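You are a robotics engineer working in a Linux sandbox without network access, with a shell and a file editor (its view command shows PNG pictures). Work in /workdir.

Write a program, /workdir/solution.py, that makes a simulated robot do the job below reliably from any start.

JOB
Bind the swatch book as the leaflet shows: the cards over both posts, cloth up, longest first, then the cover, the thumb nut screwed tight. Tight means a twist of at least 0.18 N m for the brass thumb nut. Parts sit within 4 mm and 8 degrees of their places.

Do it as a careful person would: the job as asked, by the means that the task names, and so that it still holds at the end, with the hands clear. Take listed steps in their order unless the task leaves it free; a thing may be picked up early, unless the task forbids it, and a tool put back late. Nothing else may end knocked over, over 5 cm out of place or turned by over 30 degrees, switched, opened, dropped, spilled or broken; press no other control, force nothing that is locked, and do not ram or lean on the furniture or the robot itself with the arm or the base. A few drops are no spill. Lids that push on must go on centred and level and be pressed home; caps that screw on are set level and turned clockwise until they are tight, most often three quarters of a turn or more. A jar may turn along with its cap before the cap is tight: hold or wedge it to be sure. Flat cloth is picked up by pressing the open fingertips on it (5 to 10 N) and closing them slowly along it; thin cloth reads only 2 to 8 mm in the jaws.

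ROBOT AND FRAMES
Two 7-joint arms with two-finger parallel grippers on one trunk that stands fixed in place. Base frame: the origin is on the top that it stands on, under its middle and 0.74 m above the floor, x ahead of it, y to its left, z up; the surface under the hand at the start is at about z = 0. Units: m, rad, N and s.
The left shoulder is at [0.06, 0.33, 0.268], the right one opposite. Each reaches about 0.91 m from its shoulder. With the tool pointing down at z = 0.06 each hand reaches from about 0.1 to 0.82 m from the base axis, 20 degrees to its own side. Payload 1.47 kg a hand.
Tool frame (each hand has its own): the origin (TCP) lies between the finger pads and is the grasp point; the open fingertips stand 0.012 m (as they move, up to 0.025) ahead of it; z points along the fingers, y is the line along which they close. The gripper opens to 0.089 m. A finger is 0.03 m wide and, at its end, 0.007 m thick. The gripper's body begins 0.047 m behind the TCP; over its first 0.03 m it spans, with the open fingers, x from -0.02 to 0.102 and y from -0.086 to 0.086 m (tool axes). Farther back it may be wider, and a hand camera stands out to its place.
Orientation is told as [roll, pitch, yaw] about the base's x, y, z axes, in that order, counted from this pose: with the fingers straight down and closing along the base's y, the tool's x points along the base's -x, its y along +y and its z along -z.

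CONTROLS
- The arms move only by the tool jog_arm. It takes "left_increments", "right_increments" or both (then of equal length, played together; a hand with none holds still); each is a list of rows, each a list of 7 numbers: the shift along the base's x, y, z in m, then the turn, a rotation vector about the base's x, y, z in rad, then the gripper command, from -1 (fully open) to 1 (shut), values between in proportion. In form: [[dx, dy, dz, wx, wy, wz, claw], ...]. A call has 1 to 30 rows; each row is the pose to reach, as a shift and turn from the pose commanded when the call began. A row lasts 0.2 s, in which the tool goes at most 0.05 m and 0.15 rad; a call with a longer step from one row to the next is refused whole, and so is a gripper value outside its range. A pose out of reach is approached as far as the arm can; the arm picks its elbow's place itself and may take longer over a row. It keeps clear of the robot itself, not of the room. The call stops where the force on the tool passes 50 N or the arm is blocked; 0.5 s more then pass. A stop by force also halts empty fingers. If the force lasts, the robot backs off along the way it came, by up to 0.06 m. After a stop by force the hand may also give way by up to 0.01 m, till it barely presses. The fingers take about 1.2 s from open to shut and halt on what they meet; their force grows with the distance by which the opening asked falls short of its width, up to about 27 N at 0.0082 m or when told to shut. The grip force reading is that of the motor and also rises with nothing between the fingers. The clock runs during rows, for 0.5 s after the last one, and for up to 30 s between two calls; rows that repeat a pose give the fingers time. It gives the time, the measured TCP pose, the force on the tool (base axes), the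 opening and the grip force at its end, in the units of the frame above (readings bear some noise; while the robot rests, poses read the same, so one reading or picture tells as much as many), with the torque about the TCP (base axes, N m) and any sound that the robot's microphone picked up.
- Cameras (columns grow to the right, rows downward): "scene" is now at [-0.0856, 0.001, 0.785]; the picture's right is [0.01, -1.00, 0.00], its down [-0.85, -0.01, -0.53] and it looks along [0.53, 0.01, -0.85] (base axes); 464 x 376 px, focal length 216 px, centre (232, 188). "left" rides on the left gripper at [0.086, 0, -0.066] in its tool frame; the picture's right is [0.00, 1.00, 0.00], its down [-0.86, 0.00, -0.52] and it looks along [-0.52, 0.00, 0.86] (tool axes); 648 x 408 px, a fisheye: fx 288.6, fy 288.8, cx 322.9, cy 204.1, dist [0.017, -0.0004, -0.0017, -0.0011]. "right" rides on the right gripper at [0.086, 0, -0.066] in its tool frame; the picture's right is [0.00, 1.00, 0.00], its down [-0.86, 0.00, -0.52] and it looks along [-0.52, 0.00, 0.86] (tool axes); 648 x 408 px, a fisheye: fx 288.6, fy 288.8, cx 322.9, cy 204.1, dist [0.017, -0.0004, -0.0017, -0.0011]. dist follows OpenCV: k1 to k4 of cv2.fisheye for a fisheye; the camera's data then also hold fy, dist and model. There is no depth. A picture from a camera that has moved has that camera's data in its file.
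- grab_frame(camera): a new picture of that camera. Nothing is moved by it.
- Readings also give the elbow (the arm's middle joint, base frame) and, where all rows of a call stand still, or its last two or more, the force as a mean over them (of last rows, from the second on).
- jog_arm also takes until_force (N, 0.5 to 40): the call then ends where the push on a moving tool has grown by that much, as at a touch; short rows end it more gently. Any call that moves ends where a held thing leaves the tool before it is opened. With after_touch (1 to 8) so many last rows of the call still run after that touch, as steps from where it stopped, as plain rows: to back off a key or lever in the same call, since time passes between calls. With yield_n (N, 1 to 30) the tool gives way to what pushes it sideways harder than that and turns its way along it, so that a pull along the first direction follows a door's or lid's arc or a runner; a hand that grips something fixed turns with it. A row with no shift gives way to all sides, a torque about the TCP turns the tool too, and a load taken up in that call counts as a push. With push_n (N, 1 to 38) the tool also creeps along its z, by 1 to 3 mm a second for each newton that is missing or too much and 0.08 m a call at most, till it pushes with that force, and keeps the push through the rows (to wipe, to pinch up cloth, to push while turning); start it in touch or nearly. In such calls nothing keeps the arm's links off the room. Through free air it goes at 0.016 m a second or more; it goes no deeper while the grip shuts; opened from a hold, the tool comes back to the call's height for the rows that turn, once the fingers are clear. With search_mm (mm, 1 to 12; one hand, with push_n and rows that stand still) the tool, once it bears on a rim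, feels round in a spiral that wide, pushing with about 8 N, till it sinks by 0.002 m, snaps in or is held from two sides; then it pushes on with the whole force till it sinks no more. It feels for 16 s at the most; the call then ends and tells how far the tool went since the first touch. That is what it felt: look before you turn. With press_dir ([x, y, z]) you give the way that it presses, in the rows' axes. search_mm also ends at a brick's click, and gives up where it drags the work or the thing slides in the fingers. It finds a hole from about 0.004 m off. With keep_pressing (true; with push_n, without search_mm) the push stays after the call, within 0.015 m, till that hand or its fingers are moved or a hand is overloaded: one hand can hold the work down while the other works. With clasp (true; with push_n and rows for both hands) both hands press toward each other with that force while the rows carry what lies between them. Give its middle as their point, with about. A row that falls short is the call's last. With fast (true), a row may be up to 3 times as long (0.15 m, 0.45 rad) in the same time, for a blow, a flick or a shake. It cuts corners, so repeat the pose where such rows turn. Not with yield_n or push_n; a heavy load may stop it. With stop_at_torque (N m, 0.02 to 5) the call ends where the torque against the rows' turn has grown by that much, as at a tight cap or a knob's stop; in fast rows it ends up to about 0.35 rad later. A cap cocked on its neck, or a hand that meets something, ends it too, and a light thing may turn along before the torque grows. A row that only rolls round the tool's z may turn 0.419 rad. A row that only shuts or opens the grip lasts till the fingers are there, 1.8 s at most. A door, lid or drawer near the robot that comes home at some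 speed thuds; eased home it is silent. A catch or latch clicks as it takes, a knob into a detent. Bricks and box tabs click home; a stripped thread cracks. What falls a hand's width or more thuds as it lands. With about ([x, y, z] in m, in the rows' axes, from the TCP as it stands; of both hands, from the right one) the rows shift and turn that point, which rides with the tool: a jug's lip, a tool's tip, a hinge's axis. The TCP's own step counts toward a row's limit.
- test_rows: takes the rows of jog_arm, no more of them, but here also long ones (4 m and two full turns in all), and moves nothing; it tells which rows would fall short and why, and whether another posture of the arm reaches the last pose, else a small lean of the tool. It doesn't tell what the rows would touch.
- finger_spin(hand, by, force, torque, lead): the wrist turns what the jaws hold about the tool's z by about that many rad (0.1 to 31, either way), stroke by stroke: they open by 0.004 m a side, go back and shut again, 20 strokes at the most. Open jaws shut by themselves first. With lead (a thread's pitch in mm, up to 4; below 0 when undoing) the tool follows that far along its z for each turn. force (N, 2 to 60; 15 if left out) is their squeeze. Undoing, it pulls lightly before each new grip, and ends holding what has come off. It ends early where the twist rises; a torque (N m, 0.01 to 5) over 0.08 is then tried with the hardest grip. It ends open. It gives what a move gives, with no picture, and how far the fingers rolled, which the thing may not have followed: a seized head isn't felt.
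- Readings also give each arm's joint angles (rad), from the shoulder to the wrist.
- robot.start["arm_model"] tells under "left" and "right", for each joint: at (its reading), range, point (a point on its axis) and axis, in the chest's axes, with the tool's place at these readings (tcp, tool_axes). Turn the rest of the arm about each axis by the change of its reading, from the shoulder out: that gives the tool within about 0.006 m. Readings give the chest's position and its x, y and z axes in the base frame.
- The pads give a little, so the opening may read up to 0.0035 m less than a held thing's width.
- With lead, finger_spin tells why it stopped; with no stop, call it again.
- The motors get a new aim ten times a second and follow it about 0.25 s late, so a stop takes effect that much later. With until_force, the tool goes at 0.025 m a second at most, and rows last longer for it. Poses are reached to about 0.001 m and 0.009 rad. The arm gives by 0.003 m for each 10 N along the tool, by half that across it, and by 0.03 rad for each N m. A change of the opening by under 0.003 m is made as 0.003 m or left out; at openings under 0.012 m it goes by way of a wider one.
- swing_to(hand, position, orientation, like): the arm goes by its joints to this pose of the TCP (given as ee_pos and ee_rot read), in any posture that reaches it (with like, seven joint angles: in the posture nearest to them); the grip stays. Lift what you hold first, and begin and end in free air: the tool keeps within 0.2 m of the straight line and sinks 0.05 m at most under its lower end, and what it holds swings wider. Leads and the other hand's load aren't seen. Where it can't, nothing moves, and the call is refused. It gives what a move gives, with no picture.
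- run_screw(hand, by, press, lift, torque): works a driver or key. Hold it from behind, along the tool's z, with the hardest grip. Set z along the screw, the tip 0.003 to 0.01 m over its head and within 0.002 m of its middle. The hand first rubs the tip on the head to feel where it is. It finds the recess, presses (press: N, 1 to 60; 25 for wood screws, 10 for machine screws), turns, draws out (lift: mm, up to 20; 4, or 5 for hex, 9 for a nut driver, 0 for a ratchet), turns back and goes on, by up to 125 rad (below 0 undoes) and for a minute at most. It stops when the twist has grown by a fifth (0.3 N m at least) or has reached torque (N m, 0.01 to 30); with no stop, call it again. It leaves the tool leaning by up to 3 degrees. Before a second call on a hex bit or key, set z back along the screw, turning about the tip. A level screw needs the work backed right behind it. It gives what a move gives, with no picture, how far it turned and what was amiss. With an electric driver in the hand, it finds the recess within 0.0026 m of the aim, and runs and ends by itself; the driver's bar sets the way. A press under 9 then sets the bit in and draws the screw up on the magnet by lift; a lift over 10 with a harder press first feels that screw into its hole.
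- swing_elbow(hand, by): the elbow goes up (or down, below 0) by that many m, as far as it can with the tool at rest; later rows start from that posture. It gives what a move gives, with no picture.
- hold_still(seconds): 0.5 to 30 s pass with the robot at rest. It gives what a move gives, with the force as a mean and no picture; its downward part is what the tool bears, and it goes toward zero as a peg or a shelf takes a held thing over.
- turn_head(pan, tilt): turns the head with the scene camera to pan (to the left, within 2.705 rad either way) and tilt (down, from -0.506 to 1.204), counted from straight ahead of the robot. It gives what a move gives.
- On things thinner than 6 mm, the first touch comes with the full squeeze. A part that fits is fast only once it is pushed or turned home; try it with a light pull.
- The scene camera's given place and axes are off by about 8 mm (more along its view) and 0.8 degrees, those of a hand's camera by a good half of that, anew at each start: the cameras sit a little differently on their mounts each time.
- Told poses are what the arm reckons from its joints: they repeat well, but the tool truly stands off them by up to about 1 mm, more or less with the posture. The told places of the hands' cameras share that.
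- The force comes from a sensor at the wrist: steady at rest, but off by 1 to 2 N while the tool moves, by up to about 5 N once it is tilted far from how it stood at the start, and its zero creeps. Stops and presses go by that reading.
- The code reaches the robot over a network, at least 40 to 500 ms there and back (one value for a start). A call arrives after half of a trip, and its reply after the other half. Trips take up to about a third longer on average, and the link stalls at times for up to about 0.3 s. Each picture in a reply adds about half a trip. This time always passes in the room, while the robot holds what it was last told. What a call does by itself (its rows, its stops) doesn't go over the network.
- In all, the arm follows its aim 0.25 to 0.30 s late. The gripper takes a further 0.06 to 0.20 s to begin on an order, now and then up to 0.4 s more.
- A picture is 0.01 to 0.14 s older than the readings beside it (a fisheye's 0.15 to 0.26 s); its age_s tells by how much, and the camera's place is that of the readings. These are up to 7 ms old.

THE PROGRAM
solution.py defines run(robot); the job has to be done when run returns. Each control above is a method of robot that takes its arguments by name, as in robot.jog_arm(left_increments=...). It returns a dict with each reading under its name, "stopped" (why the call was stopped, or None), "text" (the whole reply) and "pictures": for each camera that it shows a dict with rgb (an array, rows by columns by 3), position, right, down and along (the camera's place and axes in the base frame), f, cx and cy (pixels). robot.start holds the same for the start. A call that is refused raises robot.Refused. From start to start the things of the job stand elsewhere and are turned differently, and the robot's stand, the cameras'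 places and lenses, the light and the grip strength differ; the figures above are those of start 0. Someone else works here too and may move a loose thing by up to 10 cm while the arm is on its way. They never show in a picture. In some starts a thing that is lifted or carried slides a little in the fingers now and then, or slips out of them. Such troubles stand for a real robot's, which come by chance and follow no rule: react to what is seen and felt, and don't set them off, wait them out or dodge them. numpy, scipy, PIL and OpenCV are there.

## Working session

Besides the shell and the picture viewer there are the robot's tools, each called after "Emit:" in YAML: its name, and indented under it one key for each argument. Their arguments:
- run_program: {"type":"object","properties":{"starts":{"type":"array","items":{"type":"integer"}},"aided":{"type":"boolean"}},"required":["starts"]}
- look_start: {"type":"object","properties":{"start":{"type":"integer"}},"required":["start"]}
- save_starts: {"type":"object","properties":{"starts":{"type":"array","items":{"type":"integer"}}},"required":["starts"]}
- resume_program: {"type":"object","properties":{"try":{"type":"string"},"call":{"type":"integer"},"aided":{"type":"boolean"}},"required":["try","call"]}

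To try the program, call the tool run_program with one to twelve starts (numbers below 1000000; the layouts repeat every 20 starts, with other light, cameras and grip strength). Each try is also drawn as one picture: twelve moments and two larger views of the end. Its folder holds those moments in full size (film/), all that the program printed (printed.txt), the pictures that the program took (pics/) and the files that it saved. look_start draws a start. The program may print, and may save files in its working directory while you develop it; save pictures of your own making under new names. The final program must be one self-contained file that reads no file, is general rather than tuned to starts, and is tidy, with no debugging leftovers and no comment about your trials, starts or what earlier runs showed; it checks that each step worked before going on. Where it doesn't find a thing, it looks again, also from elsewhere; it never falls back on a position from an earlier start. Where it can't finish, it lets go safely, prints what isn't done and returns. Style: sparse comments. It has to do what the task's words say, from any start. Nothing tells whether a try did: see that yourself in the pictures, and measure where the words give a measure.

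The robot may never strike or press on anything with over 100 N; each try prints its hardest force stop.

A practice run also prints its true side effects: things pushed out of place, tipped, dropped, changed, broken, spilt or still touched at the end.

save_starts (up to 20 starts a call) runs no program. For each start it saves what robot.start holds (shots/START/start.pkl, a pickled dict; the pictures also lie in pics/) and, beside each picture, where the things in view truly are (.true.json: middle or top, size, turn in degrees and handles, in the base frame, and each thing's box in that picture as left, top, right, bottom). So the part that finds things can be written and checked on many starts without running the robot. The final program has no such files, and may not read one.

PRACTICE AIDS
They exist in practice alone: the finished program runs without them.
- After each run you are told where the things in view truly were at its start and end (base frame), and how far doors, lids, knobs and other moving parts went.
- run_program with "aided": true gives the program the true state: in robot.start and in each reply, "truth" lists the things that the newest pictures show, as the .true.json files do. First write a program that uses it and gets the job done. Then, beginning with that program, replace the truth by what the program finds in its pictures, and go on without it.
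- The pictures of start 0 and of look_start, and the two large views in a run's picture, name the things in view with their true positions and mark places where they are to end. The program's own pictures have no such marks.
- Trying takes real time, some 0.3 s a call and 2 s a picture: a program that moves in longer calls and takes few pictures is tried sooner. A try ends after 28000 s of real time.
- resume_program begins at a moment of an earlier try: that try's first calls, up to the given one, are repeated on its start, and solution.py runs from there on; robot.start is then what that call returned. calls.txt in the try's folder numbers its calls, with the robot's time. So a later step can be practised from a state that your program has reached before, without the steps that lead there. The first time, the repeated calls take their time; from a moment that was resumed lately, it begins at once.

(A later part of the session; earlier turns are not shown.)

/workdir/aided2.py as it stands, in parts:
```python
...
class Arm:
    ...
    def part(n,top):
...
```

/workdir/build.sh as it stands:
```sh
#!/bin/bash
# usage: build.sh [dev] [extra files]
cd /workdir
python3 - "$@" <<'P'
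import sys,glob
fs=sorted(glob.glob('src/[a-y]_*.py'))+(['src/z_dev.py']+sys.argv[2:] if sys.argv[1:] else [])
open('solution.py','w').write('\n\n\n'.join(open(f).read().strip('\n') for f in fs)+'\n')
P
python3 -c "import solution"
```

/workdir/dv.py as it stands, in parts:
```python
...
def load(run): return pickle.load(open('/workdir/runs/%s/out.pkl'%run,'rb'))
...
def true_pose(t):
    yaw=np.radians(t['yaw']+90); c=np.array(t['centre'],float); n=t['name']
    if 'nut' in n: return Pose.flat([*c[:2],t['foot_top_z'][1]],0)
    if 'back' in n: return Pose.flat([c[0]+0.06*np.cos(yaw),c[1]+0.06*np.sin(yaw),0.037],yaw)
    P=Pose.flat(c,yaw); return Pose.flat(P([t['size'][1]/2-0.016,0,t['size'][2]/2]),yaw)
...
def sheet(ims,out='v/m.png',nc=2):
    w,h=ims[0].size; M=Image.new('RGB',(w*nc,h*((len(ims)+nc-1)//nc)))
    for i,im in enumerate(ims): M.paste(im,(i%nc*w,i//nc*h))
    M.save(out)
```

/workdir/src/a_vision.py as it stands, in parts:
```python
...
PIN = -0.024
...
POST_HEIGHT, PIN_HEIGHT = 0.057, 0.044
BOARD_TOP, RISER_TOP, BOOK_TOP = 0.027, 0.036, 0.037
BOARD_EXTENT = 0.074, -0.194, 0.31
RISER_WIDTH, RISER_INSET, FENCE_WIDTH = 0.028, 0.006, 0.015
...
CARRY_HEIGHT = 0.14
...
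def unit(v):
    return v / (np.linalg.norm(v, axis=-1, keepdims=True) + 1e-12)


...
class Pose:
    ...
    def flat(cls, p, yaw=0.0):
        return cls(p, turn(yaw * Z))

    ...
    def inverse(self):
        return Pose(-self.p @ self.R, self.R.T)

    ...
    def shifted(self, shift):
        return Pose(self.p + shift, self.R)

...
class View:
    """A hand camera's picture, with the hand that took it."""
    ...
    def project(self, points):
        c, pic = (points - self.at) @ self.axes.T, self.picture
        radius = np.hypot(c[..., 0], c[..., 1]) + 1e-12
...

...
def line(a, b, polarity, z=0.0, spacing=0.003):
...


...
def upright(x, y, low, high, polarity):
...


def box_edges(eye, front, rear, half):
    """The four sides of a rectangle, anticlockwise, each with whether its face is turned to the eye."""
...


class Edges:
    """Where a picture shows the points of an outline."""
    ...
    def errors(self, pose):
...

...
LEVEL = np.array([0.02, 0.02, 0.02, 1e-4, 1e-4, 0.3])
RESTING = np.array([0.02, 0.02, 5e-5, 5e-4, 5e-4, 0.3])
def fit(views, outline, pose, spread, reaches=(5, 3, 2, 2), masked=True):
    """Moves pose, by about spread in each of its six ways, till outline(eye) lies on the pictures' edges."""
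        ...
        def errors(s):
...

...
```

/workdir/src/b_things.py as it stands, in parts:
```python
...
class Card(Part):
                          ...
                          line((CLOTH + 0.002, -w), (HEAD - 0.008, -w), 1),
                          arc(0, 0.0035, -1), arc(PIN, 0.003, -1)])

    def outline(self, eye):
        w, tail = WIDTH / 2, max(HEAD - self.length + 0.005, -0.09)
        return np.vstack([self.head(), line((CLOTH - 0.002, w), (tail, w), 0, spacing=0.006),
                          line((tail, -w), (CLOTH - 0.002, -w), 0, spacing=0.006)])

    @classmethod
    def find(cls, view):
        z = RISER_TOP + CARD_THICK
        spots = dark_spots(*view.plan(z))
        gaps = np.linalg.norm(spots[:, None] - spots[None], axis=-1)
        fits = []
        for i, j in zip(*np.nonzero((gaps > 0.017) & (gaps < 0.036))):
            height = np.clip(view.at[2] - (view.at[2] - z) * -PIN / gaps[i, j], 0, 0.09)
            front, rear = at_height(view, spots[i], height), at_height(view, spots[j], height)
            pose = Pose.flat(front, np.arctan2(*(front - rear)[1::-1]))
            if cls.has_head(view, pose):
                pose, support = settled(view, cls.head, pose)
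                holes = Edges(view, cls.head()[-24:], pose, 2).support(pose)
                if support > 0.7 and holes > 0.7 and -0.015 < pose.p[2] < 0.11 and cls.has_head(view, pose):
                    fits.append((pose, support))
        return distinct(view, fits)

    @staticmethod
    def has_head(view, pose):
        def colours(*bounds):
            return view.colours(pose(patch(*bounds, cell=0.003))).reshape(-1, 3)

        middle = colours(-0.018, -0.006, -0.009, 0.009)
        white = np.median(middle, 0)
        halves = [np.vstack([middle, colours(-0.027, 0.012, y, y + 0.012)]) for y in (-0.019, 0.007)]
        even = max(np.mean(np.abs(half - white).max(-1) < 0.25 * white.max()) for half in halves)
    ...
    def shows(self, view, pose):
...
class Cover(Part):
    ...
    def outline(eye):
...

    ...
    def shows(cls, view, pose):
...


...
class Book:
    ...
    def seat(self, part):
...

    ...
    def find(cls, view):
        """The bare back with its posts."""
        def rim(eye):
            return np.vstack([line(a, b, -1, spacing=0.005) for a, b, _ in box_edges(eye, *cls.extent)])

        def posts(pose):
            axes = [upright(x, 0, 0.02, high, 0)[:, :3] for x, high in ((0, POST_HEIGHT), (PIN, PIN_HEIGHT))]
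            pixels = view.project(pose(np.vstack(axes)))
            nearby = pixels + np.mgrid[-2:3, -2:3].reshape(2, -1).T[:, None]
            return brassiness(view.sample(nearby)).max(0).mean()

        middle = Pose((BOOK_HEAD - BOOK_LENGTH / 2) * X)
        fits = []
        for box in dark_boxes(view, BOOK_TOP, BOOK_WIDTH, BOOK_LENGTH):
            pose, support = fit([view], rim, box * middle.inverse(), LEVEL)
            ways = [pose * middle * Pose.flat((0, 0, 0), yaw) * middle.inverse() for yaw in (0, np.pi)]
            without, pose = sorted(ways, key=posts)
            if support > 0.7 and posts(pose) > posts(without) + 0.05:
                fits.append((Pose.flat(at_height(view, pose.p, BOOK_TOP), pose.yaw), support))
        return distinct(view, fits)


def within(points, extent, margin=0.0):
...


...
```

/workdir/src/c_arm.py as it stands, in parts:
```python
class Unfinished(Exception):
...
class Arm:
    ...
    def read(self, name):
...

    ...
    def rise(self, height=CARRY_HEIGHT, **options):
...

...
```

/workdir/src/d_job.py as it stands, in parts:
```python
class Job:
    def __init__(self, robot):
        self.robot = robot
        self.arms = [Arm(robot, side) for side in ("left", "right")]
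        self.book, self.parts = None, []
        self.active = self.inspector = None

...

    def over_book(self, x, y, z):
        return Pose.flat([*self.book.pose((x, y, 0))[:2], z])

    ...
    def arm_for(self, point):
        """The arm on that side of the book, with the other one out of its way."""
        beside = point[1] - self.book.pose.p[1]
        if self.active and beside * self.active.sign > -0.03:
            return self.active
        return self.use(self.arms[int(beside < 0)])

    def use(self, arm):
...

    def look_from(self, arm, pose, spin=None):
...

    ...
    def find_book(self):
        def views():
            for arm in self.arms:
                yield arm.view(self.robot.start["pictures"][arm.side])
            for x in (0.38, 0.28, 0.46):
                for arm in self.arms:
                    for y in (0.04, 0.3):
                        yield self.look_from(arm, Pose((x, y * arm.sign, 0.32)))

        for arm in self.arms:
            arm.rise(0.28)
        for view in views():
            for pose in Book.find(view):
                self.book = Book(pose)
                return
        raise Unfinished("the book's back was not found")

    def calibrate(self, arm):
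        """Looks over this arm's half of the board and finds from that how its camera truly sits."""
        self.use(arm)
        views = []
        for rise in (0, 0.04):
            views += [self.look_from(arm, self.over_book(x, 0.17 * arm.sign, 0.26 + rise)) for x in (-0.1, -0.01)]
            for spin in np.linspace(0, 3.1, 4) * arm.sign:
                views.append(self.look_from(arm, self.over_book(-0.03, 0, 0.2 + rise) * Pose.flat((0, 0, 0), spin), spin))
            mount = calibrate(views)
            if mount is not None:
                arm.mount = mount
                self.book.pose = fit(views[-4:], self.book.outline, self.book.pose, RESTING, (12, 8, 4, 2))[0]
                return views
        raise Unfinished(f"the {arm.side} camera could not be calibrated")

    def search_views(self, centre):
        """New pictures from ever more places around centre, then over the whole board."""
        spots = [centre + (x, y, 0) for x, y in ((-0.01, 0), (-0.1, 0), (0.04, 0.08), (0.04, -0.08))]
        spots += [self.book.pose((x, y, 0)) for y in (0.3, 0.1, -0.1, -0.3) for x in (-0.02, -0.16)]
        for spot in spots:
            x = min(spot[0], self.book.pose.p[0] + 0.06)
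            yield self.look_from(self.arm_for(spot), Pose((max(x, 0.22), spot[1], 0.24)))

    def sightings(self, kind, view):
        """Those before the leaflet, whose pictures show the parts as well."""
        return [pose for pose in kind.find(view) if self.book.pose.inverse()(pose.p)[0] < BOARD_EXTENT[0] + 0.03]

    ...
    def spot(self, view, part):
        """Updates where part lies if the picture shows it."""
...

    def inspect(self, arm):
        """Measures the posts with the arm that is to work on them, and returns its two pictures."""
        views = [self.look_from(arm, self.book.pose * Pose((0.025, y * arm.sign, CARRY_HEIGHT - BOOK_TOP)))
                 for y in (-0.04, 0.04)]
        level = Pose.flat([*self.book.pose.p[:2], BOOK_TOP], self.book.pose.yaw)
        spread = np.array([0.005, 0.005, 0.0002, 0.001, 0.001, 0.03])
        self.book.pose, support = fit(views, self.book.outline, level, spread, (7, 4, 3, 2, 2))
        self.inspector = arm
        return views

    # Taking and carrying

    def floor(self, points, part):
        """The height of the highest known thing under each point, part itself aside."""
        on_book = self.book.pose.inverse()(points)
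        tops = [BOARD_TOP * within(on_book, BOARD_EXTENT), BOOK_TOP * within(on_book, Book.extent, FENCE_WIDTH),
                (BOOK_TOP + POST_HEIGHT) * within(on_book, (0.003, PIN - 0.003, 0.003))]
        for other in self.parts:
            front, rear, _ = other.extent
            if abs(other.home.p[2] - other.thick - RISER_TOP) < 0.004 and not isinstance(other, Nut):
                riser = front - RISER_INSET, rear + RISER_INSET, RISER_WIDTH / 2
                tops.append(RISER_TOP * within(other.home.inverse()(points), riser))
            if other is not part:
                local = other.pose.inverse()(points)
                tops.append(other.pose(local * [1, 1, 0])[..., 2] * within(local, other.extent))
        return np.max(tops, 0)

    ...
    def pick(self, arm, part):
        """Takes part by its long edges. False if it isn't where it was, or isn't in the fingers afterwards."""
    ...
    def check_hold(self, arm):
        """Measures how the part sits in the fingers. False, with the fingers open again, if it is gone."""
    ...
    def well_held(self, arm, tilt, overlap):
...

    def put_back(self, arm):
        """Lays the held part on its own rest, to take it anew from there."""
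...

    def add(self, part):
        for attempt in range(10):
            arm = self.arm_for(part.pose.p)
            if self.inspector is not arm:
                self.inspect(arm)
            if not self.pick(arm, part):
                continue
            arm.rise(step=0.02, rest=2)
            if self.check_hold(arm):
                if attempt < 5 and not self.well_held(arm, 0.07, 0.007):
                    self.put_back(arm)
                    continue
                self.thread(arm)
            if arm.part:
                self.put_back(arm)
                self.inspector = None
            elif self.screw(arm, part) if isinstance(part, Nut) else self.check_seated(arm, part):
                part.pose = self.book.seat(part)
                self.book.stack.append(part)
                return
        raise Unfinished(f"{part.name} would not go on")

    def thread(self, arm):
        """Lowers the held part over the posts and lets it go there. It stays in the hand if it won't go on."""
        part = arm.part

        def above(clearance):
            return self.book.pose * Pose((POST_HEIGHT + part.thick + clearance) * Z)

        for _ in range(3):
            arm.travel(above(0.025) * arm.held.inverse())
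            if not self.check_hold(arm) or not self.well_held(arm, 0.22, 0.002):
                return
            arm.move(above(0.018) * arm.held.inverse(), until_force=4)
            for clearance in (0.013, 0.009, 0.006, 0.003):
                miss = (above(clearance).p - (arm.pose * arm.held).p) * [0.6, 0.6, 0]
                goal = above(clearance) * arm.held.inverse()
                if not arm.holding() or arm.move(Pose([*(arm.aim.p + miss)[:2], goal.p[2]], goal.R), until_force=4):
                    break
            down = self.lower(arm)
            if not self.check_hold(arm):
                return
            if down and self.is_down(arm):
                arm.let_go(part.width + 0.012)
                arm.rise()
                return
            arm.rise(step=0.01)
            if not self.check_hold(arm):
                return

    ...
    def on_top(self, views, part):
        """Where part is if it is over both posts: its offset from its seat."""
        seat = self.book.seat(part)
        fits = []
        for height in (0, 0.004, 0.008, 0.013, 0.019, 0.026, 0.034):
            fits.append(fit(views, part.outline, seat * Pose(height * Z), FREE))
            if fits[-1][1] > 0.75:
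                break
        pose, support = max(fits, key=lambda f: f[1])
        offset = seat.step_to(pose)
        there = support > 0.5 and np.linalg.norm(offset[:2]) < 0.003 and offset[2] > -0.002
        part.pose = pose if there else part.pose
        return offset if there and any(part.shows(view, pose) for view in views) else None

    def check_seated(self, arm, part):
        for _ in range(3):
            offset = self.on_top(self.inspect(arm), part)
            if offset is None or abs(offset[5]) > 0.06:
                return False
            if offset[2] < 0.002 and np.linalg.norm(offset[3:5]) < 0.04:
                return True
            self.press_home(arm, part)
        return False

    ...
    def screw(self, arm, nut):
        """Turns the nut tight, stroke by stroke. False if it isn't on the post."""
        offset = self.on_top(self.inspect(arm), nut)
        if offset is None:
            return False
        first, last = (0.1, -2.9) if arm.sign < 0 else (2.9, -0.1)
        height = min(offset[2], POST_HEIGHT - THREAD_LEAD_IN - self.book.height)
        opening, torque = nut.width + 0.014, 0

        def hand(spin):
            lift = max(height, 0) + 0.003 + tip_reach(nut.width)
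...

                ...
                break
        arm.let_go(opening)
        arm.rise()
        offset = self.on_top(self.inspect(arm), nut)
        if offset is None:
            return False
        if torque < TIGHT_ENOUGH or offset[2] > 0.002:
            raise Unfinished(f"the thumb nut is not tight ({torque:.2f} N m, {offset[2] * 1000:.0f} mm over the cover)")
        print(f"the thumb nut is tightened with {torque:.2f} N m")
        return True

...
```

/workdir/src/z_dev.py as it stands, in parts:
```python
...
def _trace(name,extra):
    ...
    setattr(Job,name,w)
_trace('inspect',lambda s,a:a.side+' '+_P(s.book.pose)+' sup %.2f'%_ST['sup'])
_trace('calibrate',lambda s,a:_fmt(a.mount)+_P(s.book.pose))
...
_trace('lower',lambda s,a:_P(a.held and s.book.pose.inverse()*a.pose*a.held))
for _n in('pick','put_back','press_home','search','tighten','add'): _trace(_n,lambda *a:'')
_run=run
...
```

```bash
cd /workdir && grep -E 'screw|tighten' runs/012_start1/log.txt | cut -c1-210 | tail -32; grep drift runs/012_start1/log.txt | awk '{print $4,$6,$7,$8,$9}' | head -40
```

```text
484 788.6 grip<screw<add r [438.9  -9.3 108.5] rot[0.005, 0.0, 0.091] F[1.2, -0.7, 0.1] T[-0.02, 0.15, -0.01] op27.9 [] 
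486 794.2 screw<add<run r [439.1  -8.9 108.3] rot[0.003, 0.002, -1.62] F[2.0, 0.9, 0.0] T[-0.02, 0.09, -0.08] op27.9 ['stop_at_torque'] stopped in row 13 (right hand): the torque grew by the amount asked; t / s
488 796.5 tighten<screw<add r [439.2  -9.2 108.3] rot[0.004, 0.002, -1.686] F[0.7, 0.2, 0.4] T[-0.02, 0.12, 0.07] op27.9 [] 
490 798.8 tighten<screw<add r [439.3  -9.2 108.3] rot[0.003, 0.002, -1.754] F[0.4, -0.2, 0.1] T[-0.04, 0.08, 0.08] op27.9 [] 
492 801.1 tighten<screw<add r [439.3  -9.2 108.3] rot[0.004, 0.002, -1.82] F[0.7, -0.2, 0.1] T[-0.01, 0.1, 0.06] op27.9 [] 
494 803.4 tighten<screw<add r [439.5  -9.3 108. ] rot[0.003, 0.002, -1.892] F[0.8, -0.1, 0.3] T[-0.02, 0.13, 0.09] op27.9 [] 
496 805.7 tighten<screw<add r [439.5  -9.3 108. ] rot[0.003, 0.002, -1.963] F[0.7, 0.2, 0.3] T[-0.09, 0.09, 0.13] op27.9 [] 
498 808.0 tighten<screw<add r [439.8  -9.3 108. ] rot[0.004, 0.002, -2.032] F[1.6, -0.1, 0.3] T[-0.05, 0.08, 0.13] op27.9 [] 
500 810.3 tighten<screw<add r [439.6  -9.6 108. ] rot[0.003, 0.002, -2.103] F[3.1, -0.2, 0.2] T[-0.04, 0.06, 0.09] op27.5 [] 
502 812.6 tighten<screw<add r [439.8  -9.3 108. ] rot[0.005, 0.0, -2.173] F[1.7, -1.7, 0.4] T[-0.08, 0.16, 0.03] op27.3 [] 
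503 ## tighten -> 0.1075  (best 0.00 of 0)
504 815.3 let_go<screw<add r [439.7  -9.  108. ] rot[0.005, 0.003, -2.173] F[0.6, 0.2, 0.0] T[-0.06, 0.11, -0.01] op41.6 [] 
505 819.6 screw<add<run r [439.5  -8.9 108.1] rot[0.004, -0.002, 0.106] F[0.6, 0.2, 0.1] T[-0.05, 0.1, -0.01] op41.6 [] 
506 821.5 grip<screw<add r [439.6  -9.2 108.2] rot[0.002, -0.002, 0.106] F[1.1, -0.4, 0.3] T[-0.07, 0.12, -0.01] op27.9 [] 
508 823.7 screw<add<run r [439.7  -9.1 108.1] rot[0.002, -0.002, 0.084] F[0.8, 0.6, 0.1] T[-0.09, 0.08, -0.11] op27.5 ['stop_at_torque'] stopped in row 2 (right hand): the torque grew by the amount asked; th / 
510 826.0 tighten<screw<add r [439.7  -9.3 108.1] rot[0.002, -0.002, 0.024] F[0.9, -0.2, 0.5] T[-0.04, 0.15, 0.06] op27.5 [] 
512 828.2 tighten<screw<add r [440.   -9.4 108.1] rot[0.0, -0.002, -0.049] F[0.9, -0.1, 0.5] T[-0.06, 0.11, 0.12] op27.3 [] 
514 830.5 tighten<screw<add r [440.   -9.5 108.1] rot[0.0, -0.001, -0.115] F[0.8, -0.4, 0.4] T[-0.06, 0.09, 0.12] op27.3 [] 
516 832.8 tighten<screw<add r [440.   -9.6 108.1] rot[0.0, -0.002, -0.184] F[1.0, -0.5, 0.3] T[-0.02, 0.12, 0.15] op27.3 [] 
518 835.1 tighten<screw<add r [440.   -9.6 108.4] rot[-0.003, -0.004, -0.251] F[0.7, -2.5, 1.3] T[-0.09, 0.12, 0.21] op26.8 [] 
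520 837.4 tighten<screw<add r [440.1 -10.2 108.3] rot[0.0, -0.004, -0.325] F[1.2, -3.0, 1.3] T[-0.15, 0.11, 0.25] op27.3 [] 
522 839.7 tighten<screw<add r [440.1  -9.9 108.3] rot[0.0, -0.004, -0.389] F[0.9, -3.3, 1.4] T[-0.15, 0.14, 0.26] op27.3 [] 
524 841.9 tighten<screw<add r [439.8  -9.8 108.5] rot[0.0, -0.004, -0.461] F[1.2, -3.0, 1.2] T[-0.09, 0.11, 0.3] op27.3 [] 
526 844.2 tighten<screw<add r [439.6 -10.  108.4] rot[0.003, -0.001, -0.529] F[1.3, -2.2, 0.4] T[-0.11, 0.11, 0.32] op27.3 [] 
527 ## tighten -> 0.2475  (best 0.00 of 0)
528 846.9 let_go<screw<add r [439.6  -9.1 108.1] rot[0.003, -0.002, -0.543] F[0.7, 0.1, 0.0] T[-0.02, 0.13, -0.01] op41.6 [] 
529 848.0 let_go<screw<add r [439.6  -9.1 108.2] rot[0.003, -0.002, -0.543] F[0.8, 0.0, 0.1] T[-0.01, 0.15, -0.01] op41.6 [] 
530 848.9 rise<screw<add r [439.6  -8.9 140.4] rot[0.005, -0.002, -0.545] F[0.7, 0.1, 0.2] T[-0.03, 0.11, -0.01] op41.6 [] 
531 850.8 travel<inspect<screw r [464.3  31.3 140.3] rot[0.004, 0.004, 0.002] F[0.6, -0.1, 0.2] T[0.0, 0.11, -0.01] op88.4 [] 
532   pic 140 inspect<screw<add drift [-0.01 -0.05  0.3 ]
533 852.8 travel<inspect<screw r [464.3 -48.7 140.2] rot[-0.002, -0.001, 0.011] F[0.8, 0.1, 0.2] T[-0.02, 0.15, -0.01] op88.4 [] 
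534   pic 141 inspect<screw<add drift [ 0.37 -0.06  0.2 ]
calibrate<run<run [ 0.12 -0.02 0.23]
calibrate<run<run [-0.29 0.1 0.13] 
calibrate<run<run [-0.11 0.29 -0.1 ]
calibrate<run<run [-0.19 0.65 0.47] 
calibrate<run<run [-0.44 -0.06 0.63] 
calibrate<run<run [-0.41 -0.19 0.45] 
calibrate<run<run [ 0.2 -0.73 -0.2
calibrate<run<run [ 0.1 0.14 -0.1
calibrate<run<run [ 0.3 -0.27 -0.1
calibrate<run<run [ 0.55 -0.27 -0.13]
calibrate<run<run [ 0.42 -0.97 0.05]
calibrate<run<run [ 0.14 -0.87 -0.02]
inspect<add<run [-0.04 0.11 0.57] 
inspect<add<run [0.25 0.15 0.34] 
pick<add<run [-0.14 0.15 0.43] 
pick<add<run [0.19 0.29 0.06] 
check_hold<pick<add [0.22 0.21 0.08] 
check_hold<add<run [0.07 0.35 0.04] 
check_hold<thread<add [0.25 0.23 0.51] 
check_hold<thread<add [0.08 0.23 0.21] 
inspect<check_seated<add [0.04 0.37 0.5 ]
inspect<check_seated<add [-0.12 0.3 0.15] 
inspect<add<run [ 0.23 -0.05 0.18]
inspect<add<run [ 0.01 -0.01 0.05]
pick<add<run [-0.21 0.75 0.47] 
pick<add<run [ 0.09 -0.01 -0.11]
check_hold<pick<add [-0.06 -0.04 0.02] 
check_hold<add<run [ 0.07 -0.25 -0.03]
check_hold<thread<add [ 0.08 -0.04 0.15]
check_hold<thread<add [-0.04 -0.05 0.02] 
inspect<check_seated<add [0.15 0.3 0.33] 
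inspect<check_seated<add [ 0.09 0.03 -0.03]
inspect<add<run [-0.21 0.44 0.68] 
inspect<add<run [ 0.13 -0.09 0.33]
pick<add<run [-0.3 -0.03 0.29] 
pick<add<run [-0.1 -0.01 0.28] 
check_hold<pick<add [-0.22 0.05 0.28] 
check_hold<add<run [0.11 0.1 0.02] 
check_hold<thread<add [0.01 0.36 0.1 ]
check_hold<thread<add [ 0.08 -0.07 0.36]
```

```bash
cd /workdir && cat >> dv.py <<'E'
def V(e): return View(e['pic'],Pose(*e['hand']),e['opening'],e['mount'])
def P_(p): return '%s|%s'%(p.p*1000,np.degrees(Rotation.from_matrix(p.R).as_rotvec()))
E
cat > t10.py <<'E'
from dv import *
d=load('012_start1')
for i,e in enumerate(d):
    if e['tag'].startswith('pick') and i<70:
        v=V(e); ts=[t for t in e['truth'].values() if 'swatch card' in t['name']]
        t=min(ts,key=lambda t:np.linalg.norm(true_pose(t).p[:2]-v.hand.p[:2])); T=true_pose(t)
        p,s=fit([v],Card.head,T,LEVEL)
        print(i,e['side'],t['name'],'%.0f'%(v.hand.p[2]*1000),T.p*1000,(p.p-T.p)*1000,'%.2f'%s)
for i,e in enumerate(d):
    if e['tag'].startswith('inspect'):
        t=e['truth']['swatch book back']; print(i,e['side'],e['tag'],true_pose(t).p*1000,t['yaw'])
E
python3 t10.py | cut -c1-150 | awk 'NR<20||NR%2==0'
```

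```text
14 left green swatch card 140 [392.  85.  40.] [ 0.19  0.35 -1.66] 0.99
15 left green swatch card 81 [392.  85.  40.] [ 0.52  0.47 -1.75] 0.95
24 right orange swatch card 140 [ 488.5 -190.    40. ] [-1.03  0.57  1.26] 0.95
25 right orange swatch card 82 [ 488.5 -190.    40. ] [-0.2   0.03 -0.57] 0.99
34 left cream swatch card 140 [488. 255.  40.] [-0.05  0.41 -1.01] 0.90
35 left cream swatch card 81 [488. 255.  40.] [ 0.21  0.5  -1.05] 1.00
42 left blue swatch card 140 [358.5 170.   40. ] [ 0.24  0.68 -0.66] 0.93
43 left blue swatch card 82 [358.5 170.   40. ] [ 0.88  0.52 -1.34] 0.97
52 right yellow swatch card 139 [ 488. -105.   40.] [ 0.46  0.03 -0.7 ] 0.95
53 right yellow swatch card 80 [ 488. -105.   40.] [ 0.42  0.11 -0.12] 1.00
62 left purple swatch card 139 [487.5 170.   40. ] [ 0.68  0.3  -0.95] 0.90
63 left purple swatch card 81 [487.5 170.   40. ] [ 0.73  0.58 -1.08] 1.00
12 left inspect<add<run [440. -10.  37.] -90.0
13 left inspect<add<run [440. -10.  37.] -90.0
20 left inspect<check_seated<add [440. -10.  37.] -90.0
21 left inspect<check_seated<add [440. -10.  37.] -90.0
22 right inspect<add<run [440. -10.  37.] -90.0
23 right inspect<add<run [440. -10.  37.] -90.0
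30 right inspect<check_seated<add [440. -10.  37.] -90.0
31 right inspect<check_seated<add [440. -10.  37.] -90.0
33 left inspect<add<run [440. -10.  37.] -90.0
41 left inspect<check_seated<add [440. -10.  37.] -90.0
49 left inspect<check_seated<add [440. -10.  37.] -90.0
51 right inspect<add<run [440. -10.  37.] -90.0
59 right inspect<check_seated<add [440. -10.  37.] -90.0
61 left inspect<add<run [440. -10.  37.] -90.0
69 left inspect<check_seated<add [440. -10.  37.] -90.0
71 right inspect<add<run [440. -10.  37.] -90.0
79 right inspect<check_seated<add [440. -10.  37.] -90.0
81 left inspect<add<run [440. -10.  37.] -90.0
89 left inspect<check_seated<add [440. -10.  37.] -90.0
97 left inspect<check_seated<add [440. -10.  37.] -90.0
105 left inspect<check_seated<add [440. -10.  37.] -90.0
113 left inspect<check_seated<add [440. -10.  37.] -90.0
121 left inspect<check_seated<add [440. -10.  37.] -90.0
123 right inspect<add<run [440. -10.  37.] -90.0
131 right inspect<check_seated<add [440. -10.  37.] -90.0
139 right inspect<screw<add [440. -10.  37.] -90.0
141 right inspect<screw<add [440.  -9.  37.] -90.0
```

```bash
cd /workdir && cat > t11.py <<'E'
from dv import *
d=load('012_start1')
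L=[152,141,130,119,108,97,86,75,64]
def book(n):
    b=Book(Pose.flat([0.4403,-0.0096,0.037],0))
    b.stack=([Card(Pose(),l/1000,None) for l in L]+[Cover('c',Pose())])[:n]; return b
ims=[]
for i,n in ((12,0),(20,1),(58,5),(88,8),(120,9),(122,9),(130,10)):
    b=book(n); vs=[V(d[i]),V(d[i+1])]
    spread = np.array([0.005, 0.005, 0.0002, 0.001, 0.001, 0.03])
    p,s=fit(vs,b.outline,b.pose,spread,(7,4,3,2,2))
    print(i,n,d[i]['side'],P_(p),s)
    if n in(1,8,9,10) and i!=120:
      for v in vs[:1]:
        o=b.outline(p.inverse()(v.at)); E=Edges(v,o,p,2); ok=(np.abs(E.errors(p))<1)&(E.weight>0.3)
        sc=3; im=Image.fromarray(v.picture['rgb']).resize((648*sc,408*sc),Image.BICUBIC); dr=ImageDraw.Draw(im)
        for (u,w),k,vis in zip((v.project(p(o[:,:3]))+0.5)*sc,ok,E.visible): dr.ellipse([u-1.5,w-1.5,u+1.5,w+1.5],fill=(0,255,0) if k else (255,0,0) if vis else (0,0,255))
        c=v.project(p([-0.03,0,0.02]))*sc; ims.append(im.crop((int(c[0])-330,int(c[1])-420,int(c[0])+330,int(c[1])+330)))
sheet(ims)
E
python3 t11.py
```

```text
12 0 left [440.59  -9.56  36.97]|[ 0.   -0.   -0.18] 0.69443607448255
20 1 left [440.74  -9.26  36.98]|[ 0.   -0.   -0.18] 0.6546052631578947
58 5 right [440.75  -9.93  37.  ]|[ 0.   -0.   -0.16] 0.8208955223880597
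88 8 left [440.11 -10.04  37.  ]|[-0.    0.   -0.07] 0.7
120 9 left [439.96  -9.9   37.  ]|[0. 0. 0.] 0.6739130434782609
122 9 right [439.72 -10.22  37.  ]|[ 0. -0. -0.] 0.7076780758556891
130 10 right [439.48 -10.13  37.  ]|[ 0.    0.   -0.05] 0.6942084942084943
```

View /workdir/v/m.png

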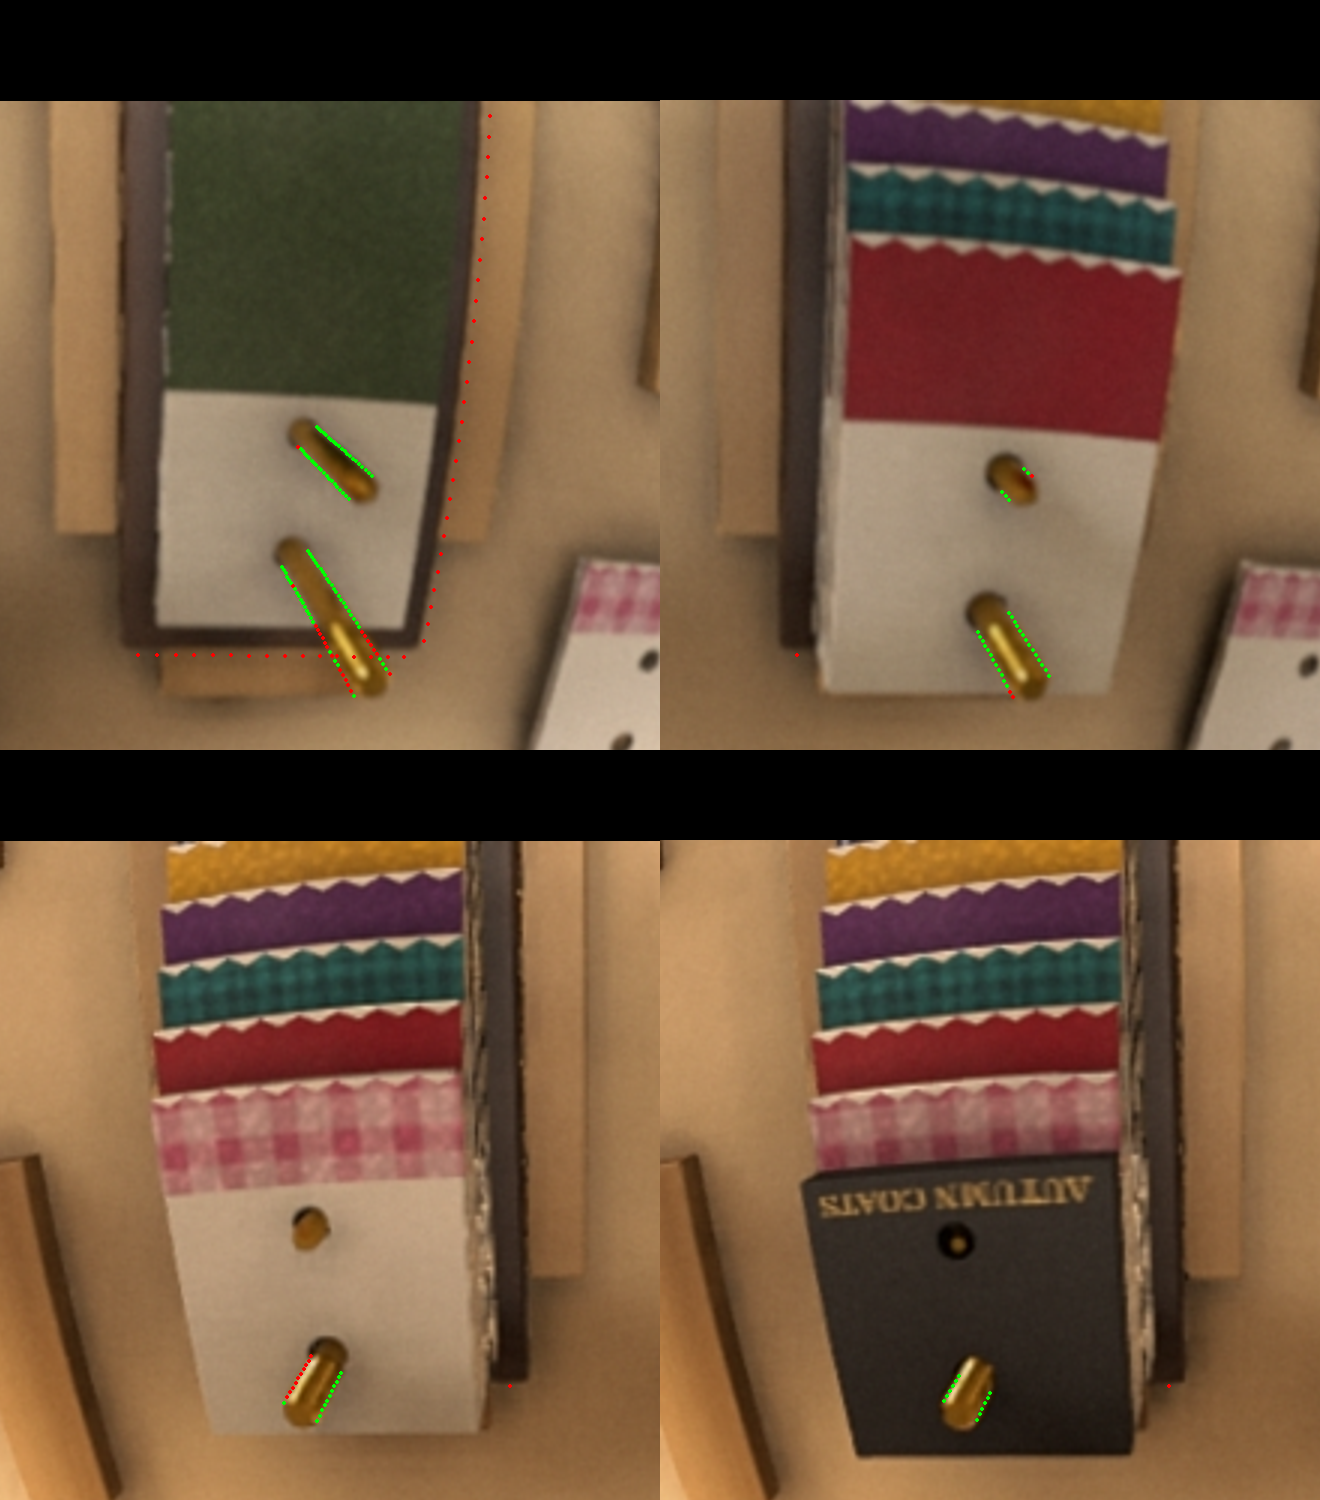

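```bash
cd /workdir && python3 - <<'E'
import re
p='src/b_things.py'; s=open(p).read()
a=s.index("    def outline(self, eye):\n        sides = [line(a, b, -1, spacing=0.004)"); b=s.index("        def posts(pose):")
s=s[:a]+'''    @classmethod
    def rim(cls, eye):
        return np.vstack([line(a, b, -1, spacing=0.005) for a, b, _ in box_edges(eye, *cls.extent)])

    def posts(self, eye):
        low = self.height + 0.002 if self.stack else 0.015
        against_white = bool(self.stack) and isinstance(self.stack[-1], Card)
        edges = []
        for x, radius, high in ((0, 0.003, POST_HEIGHT - 0.002), (PIN, 0.0025, PIN_HEIGHT - 0.006)):
            aside = radius * unit(np.cross(Z, eye - x * X))
            if high > low:
                edges += [upright(x + s * aside[0], s * aside[1], low, high, -s * against_white) for s in (-1, 1)]
        return np.vstack(edges)

    @classmethod
    def find(cls, view):
        """The bare back with its posts."""
'''+s[b:]
s=s.replace("def posts(pose):\n            axes","def brass(pose):\n            axes").replace("fit([view], rim, box","fit([view], cls.rim, box").replace("sorted(ways, key=posts)","sorted(ways, key=brass)").replace("posts(pose) > posts(without)","brass(pose) > brass(without)")
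open(p,'w').write(s)

p='src/d_job.py'; s=open(p).read()
s=s.replace("self.book, self.parts = None, []","self.board, self.book, self.parts = None, None, []")
s=s.replace('''                self.book = Book(pose)
''','''                self.board, self.book = pose, Book(pose)
''')
s=s.replace('''                self.book.pose = fit(views[-4:], self.book.outline, self.book.pose, RESTING, (12, 8, 4, 2))[0]
''','''                self.board = self.book.pose = fit(views[-4:], Book.rim, self.book.pose, RESTING, (12, 8, 4, 2))[0]
''')
s=s.replace("spots += [self.book.pose((x, y, 0))","spots += [self.board((x, y, 0))").replace("min(spot[0], self.book.pose.p[0] + 0.06)","min(spot[0], self.board.p[0] + 0.06)")
s=s.replace("if self.book.pose.inverse()(pose.p)[0] < BOARD_EXTENT[0]","if self.board.inverse()(pose.p)[0] < BOARD_EXTENT[0]")
s=s.replace('''    def over_book(self, x, y, z):
        return Pose.flat([*self.book.pose((x, y, 0))[:2], z])''','''    def over_board(self, x, y, z):
        return Pose.flat([*self.board((x, y, 0))[:2], z])''').replace("over_book","over_board")
s=s.replace("beside = point[1] - self.book.pose.p[1]","beside = point[1] - self.board.p[1]")
a=s.index("    def inspect(self, arm):"); b=s.index("    # Taking and carrying")
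s=s[:a]+'''    def look_at_book(self, arm):
        return [self.look_from(arm, self.book.pose * Pose((0.025, y * arm.sign, CARRY_HEIGHT - BOOK_TOP)))
                for y in (-0.04, 0.04)]

    def measure_posts(self, arm, views):
        """Measures the posts with the arm that is to work on them. False if they aren't where they were."""
        level = Pose.flat([*self.book.pose.p[:2], BOOK_TOP], self.book.pose.yaw)
        spread = np.array([0.005, 0.005, 1e-5, 1e-4, 1e-4, 0.01])
        pose, support = fit(views, self.book.posts, level, spread, (7, 4, 3, 2, 2))
        if support > 0.5:
            self.book.pose, self.inspector = pose, arm
        return support > 0.5

    def find_book_again(self):
        top = self.book.stack[-1] if self.book.stack else None
        for view in self.search_views(self.book.pose.p):
            found = [p for p in type(top).find(view) if top.shows(view, p)] if top else Book.find(view)
            if found:
                self.book.pose = Pose.flat([*found[0].p[:2], BOOK_TOP], found[0].yaw)
                return

'''+s[b:]
s=s.replace('''        tops = [BOARD_TOP * within(on_book, BOARD_EXTENT), BOOK_TOP * within(on_book, Book.extent, FENCE_WIDTH),
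''','''        on_board = self.board.inverse()(points)
        tops = [BOARD_TOP * within(on_board, BOARD_EXTENT), BOOK_TOP * within(on_board, Book.extent, FENCE_WIDTH),
''')
a=s.index("    def add(self, part):"); b=s.index("    def thread(self, arm):")
s=s[:a]+'''    def add(self, part):
        for attempt in range(12):
            arm = self.arm_for(part.pose.p)
            if self.inspector is not arm and not self.measure_posts(arm, self.look_at_book(arm)):
                self.find_book_again()
                self.measure_posts(self.use(arm), self.look_at_book(arm))
            if not self.pick(arm, part):
                continue
            arm.rise(step=0.02, rest=2)
            if not self.check_hold(arm):
                continue
            if attempt < 5 and not self.well_held(arm, 0.07, 0.007):
                self.put_back(arm)
                continue
            self.thread(arm)
            if arm.part:
                self.put_back(arm)
                self.inspector = None
            elif self.screw(arm, part) if isinstance(part, Nut) else self.check_seated(arm, part):
                return
        raise Unfinished(f"{part.name} would not go on")

'''+s[b:]
s=s.replace("offset[2] > -0.002\n","offset[2] > -0.005\n")
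s=s.replace('''            offset = self.on_top(self.inspect(arm), part)
            if offset is None or abs(offset[5]) > 0.06:
                return False
            if offset[2] < 0.002 and np.linalg.norm(offset[3:5]) < 0.04:
                return True
''','''            views = self.look_at_book(arm)
            offset = self.on_top(views, part)
            if offset is None or abs(offset[5]) > 0.06:
                return False
            if offset[2] < 0.002 and np.linalg.norm(offset[3:5]) < 0.04:
                self.book.put_on(part)
                self.inspector = None
                self.measure_posts(arm, views)
                return True
''')
s=s.replace("self.on_top(self.inspect(arm), nut)","self.on_top(self.look_at_book(arm), nut)")
s=s.replace('''        print(f"the thumb nut is tightened with {torque:.2f} N m")
''','''        self.book.put_on(nut)
        print(f"the thumb nut is tightened with {torque:.2f} N m")
''')
open(p,'w').write(s)
p='src/b_things.py'; s=open(p).read()
s=s.replace('''    @classmethod
    def rim(cls''','''    def put_on(self, part):
        part.pose = self.seat(part)
        self.stack.append(part)

    @classmethod
    def rim(cls''')
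open(p,'w').write(s)
p='src/z_dev.py'; s=open(p).read()
s=s.replace("_trace('inspect',lambda s,a:","_trace('measure_posts',lambda s,a,v:").replace("'search','tighten'","'search','find_book_again','tighten'")
open(p,'w').write(s)
E
cat > t11.py <<'E'
from dv import *
d=load('012_start1')
L=[152,141,130,119,108,97,86,75,64]
def book(n):
    b=Book(Pose.flat([0.4403,-0.0096,0.037],0))
    b.stack=([Card(Pose(),l/1000,None) for l in L]+[Cover('c',Pose())])[:n]; return b
for i,n in ((12,0),(20,1),(22,1),(30,2),(32,2),(40,3),(48,4),(50,4),(58,5),(60,5),(68,6),(70,6),(78,7),(80,7),(88,8),(96,9),(120,9),(122,9),(130,10)):
    b=book(n); vs=[V(d[i]),V(d[i+1])]
    spread = np.array([0.005, 0.005, 1e-5, 1e-4, 1e-4, 0.01])
    p,s=fit(vs,b.posts,b.pose,spread,(7,4,3,2,2))
    w=[fit(vs,b.posts,b.pose.shifted(np.array(o)),spread,(7,4,3,2,2))[1] for o in ([0.02,0,0],[0,0.02,0],[-0.03,0.01,0],[0.01,-0.015,0],[0,0.05,0])]
    print(i,n,d[i]['side'],P_(p),'%.2f'%s,np.array(w))
E
python3 t11.py
```

```text
12 0 left [440.58  -9.58  37.  ]|[-0.   -0.    0.05] 0.91 [0.32 0.11 0.18 0.13 0.16]
20 1 left [440.79  -9.29  37.  ]|[ 0.   -0.   -0.21] 0.79 [0.35 0.05 0.12 0.11 0.11]
22 1 right [440.56  -9.46  37.  ]|[ 0.   -0.   -0.05] 0.83 [0.24 0.05 0.12 0.11 0.14]
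30 2 right [440.57  -9.4   37.  ]|[0.   0.   0.09] 0.82 [0.25 0.05 0.1  0.1  0.18]
32 2 left [440.64  -9.21  37.  ]|[-0.   -0.   -0.04] 0.80 [0.35 0.04 0.09 0.08 0.07]
40 3 left [440.94  -9.71  37.  ]|[-0.    0.    0.01] 0.77 [0.36 0.04 0.11 0.06 0.08]
48 4 left [440.83  -9.54  37.  ]|[ 0.   -0.   -0.08] 0.77 [0.32 0.04 0.15 0.04 0.08]
50 4 right [440.83  -9.64  37.  ]|[ 0.   -0.   -0.03] 0.82 [0.19 0.03 0.17 0.08 0.18]
58 5 right [440.75  -9.91  37.  ]|[ 0.   -0.   -0.06] 0.83 [0.21 0.03 0.08 0.06 0.08]
60 5 left [440.93  -9.84  37.  ]|[-0.   -0.    0.09] 0.75 [0.3  0.03 0.06 0.04 0.1 ]
68 6 left [441.08  -9.64  37.  ]|[-0.   -0.    0.03] 0.81 [0.24 0.03 0.06 0.05 0.1 ]
70 6 right [440.71  -9.95  37.  ]|[-0.   -0.    0.11] 0.83 [0.17 0.03 0.11 0.04 0.18]
78 7 right [440.71 -10.03  37.  ]|[-0.   -0.   -0.08] 0.77 [0.1  0.02 0.2  0.05 0.06]
80 7 left [441.07  -9.84  37.  ]|[-0.   -0.   -0.04] 0.78 [0.2  0.02 0.15 0.05 0.08]
88 8 left [440.12 -10.03  37.  ]|[-0.   -0.   -0.02] 0.72 [0.05 0.04 0.07 0.05 0.11]
96 9 left [439.84  -9.61  37.  ]|[ 0. -0. -0.] 0.77 [0.   0.02 0.02 0.05 0.01]
120 9 left [439.96  -9.9   37.  ]|[ 0.  0. -0.] 0.73 [0.   0.02 0.03 0.07 0.03]
122 9 right [439.74 -10.22  37.  ]|[ 0. -0. -0.] 0.75 [0.   0.03 0.03 0.06 0.07]
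130 10 right [439.52 -10.13  37.  ]|[ 0. -0. -0.] 1.00 [0.02 0.12 0.18 0.21 0.06]
```

```bash
cd /workdir && ./build.sh dev
```

```text
(no output)
```

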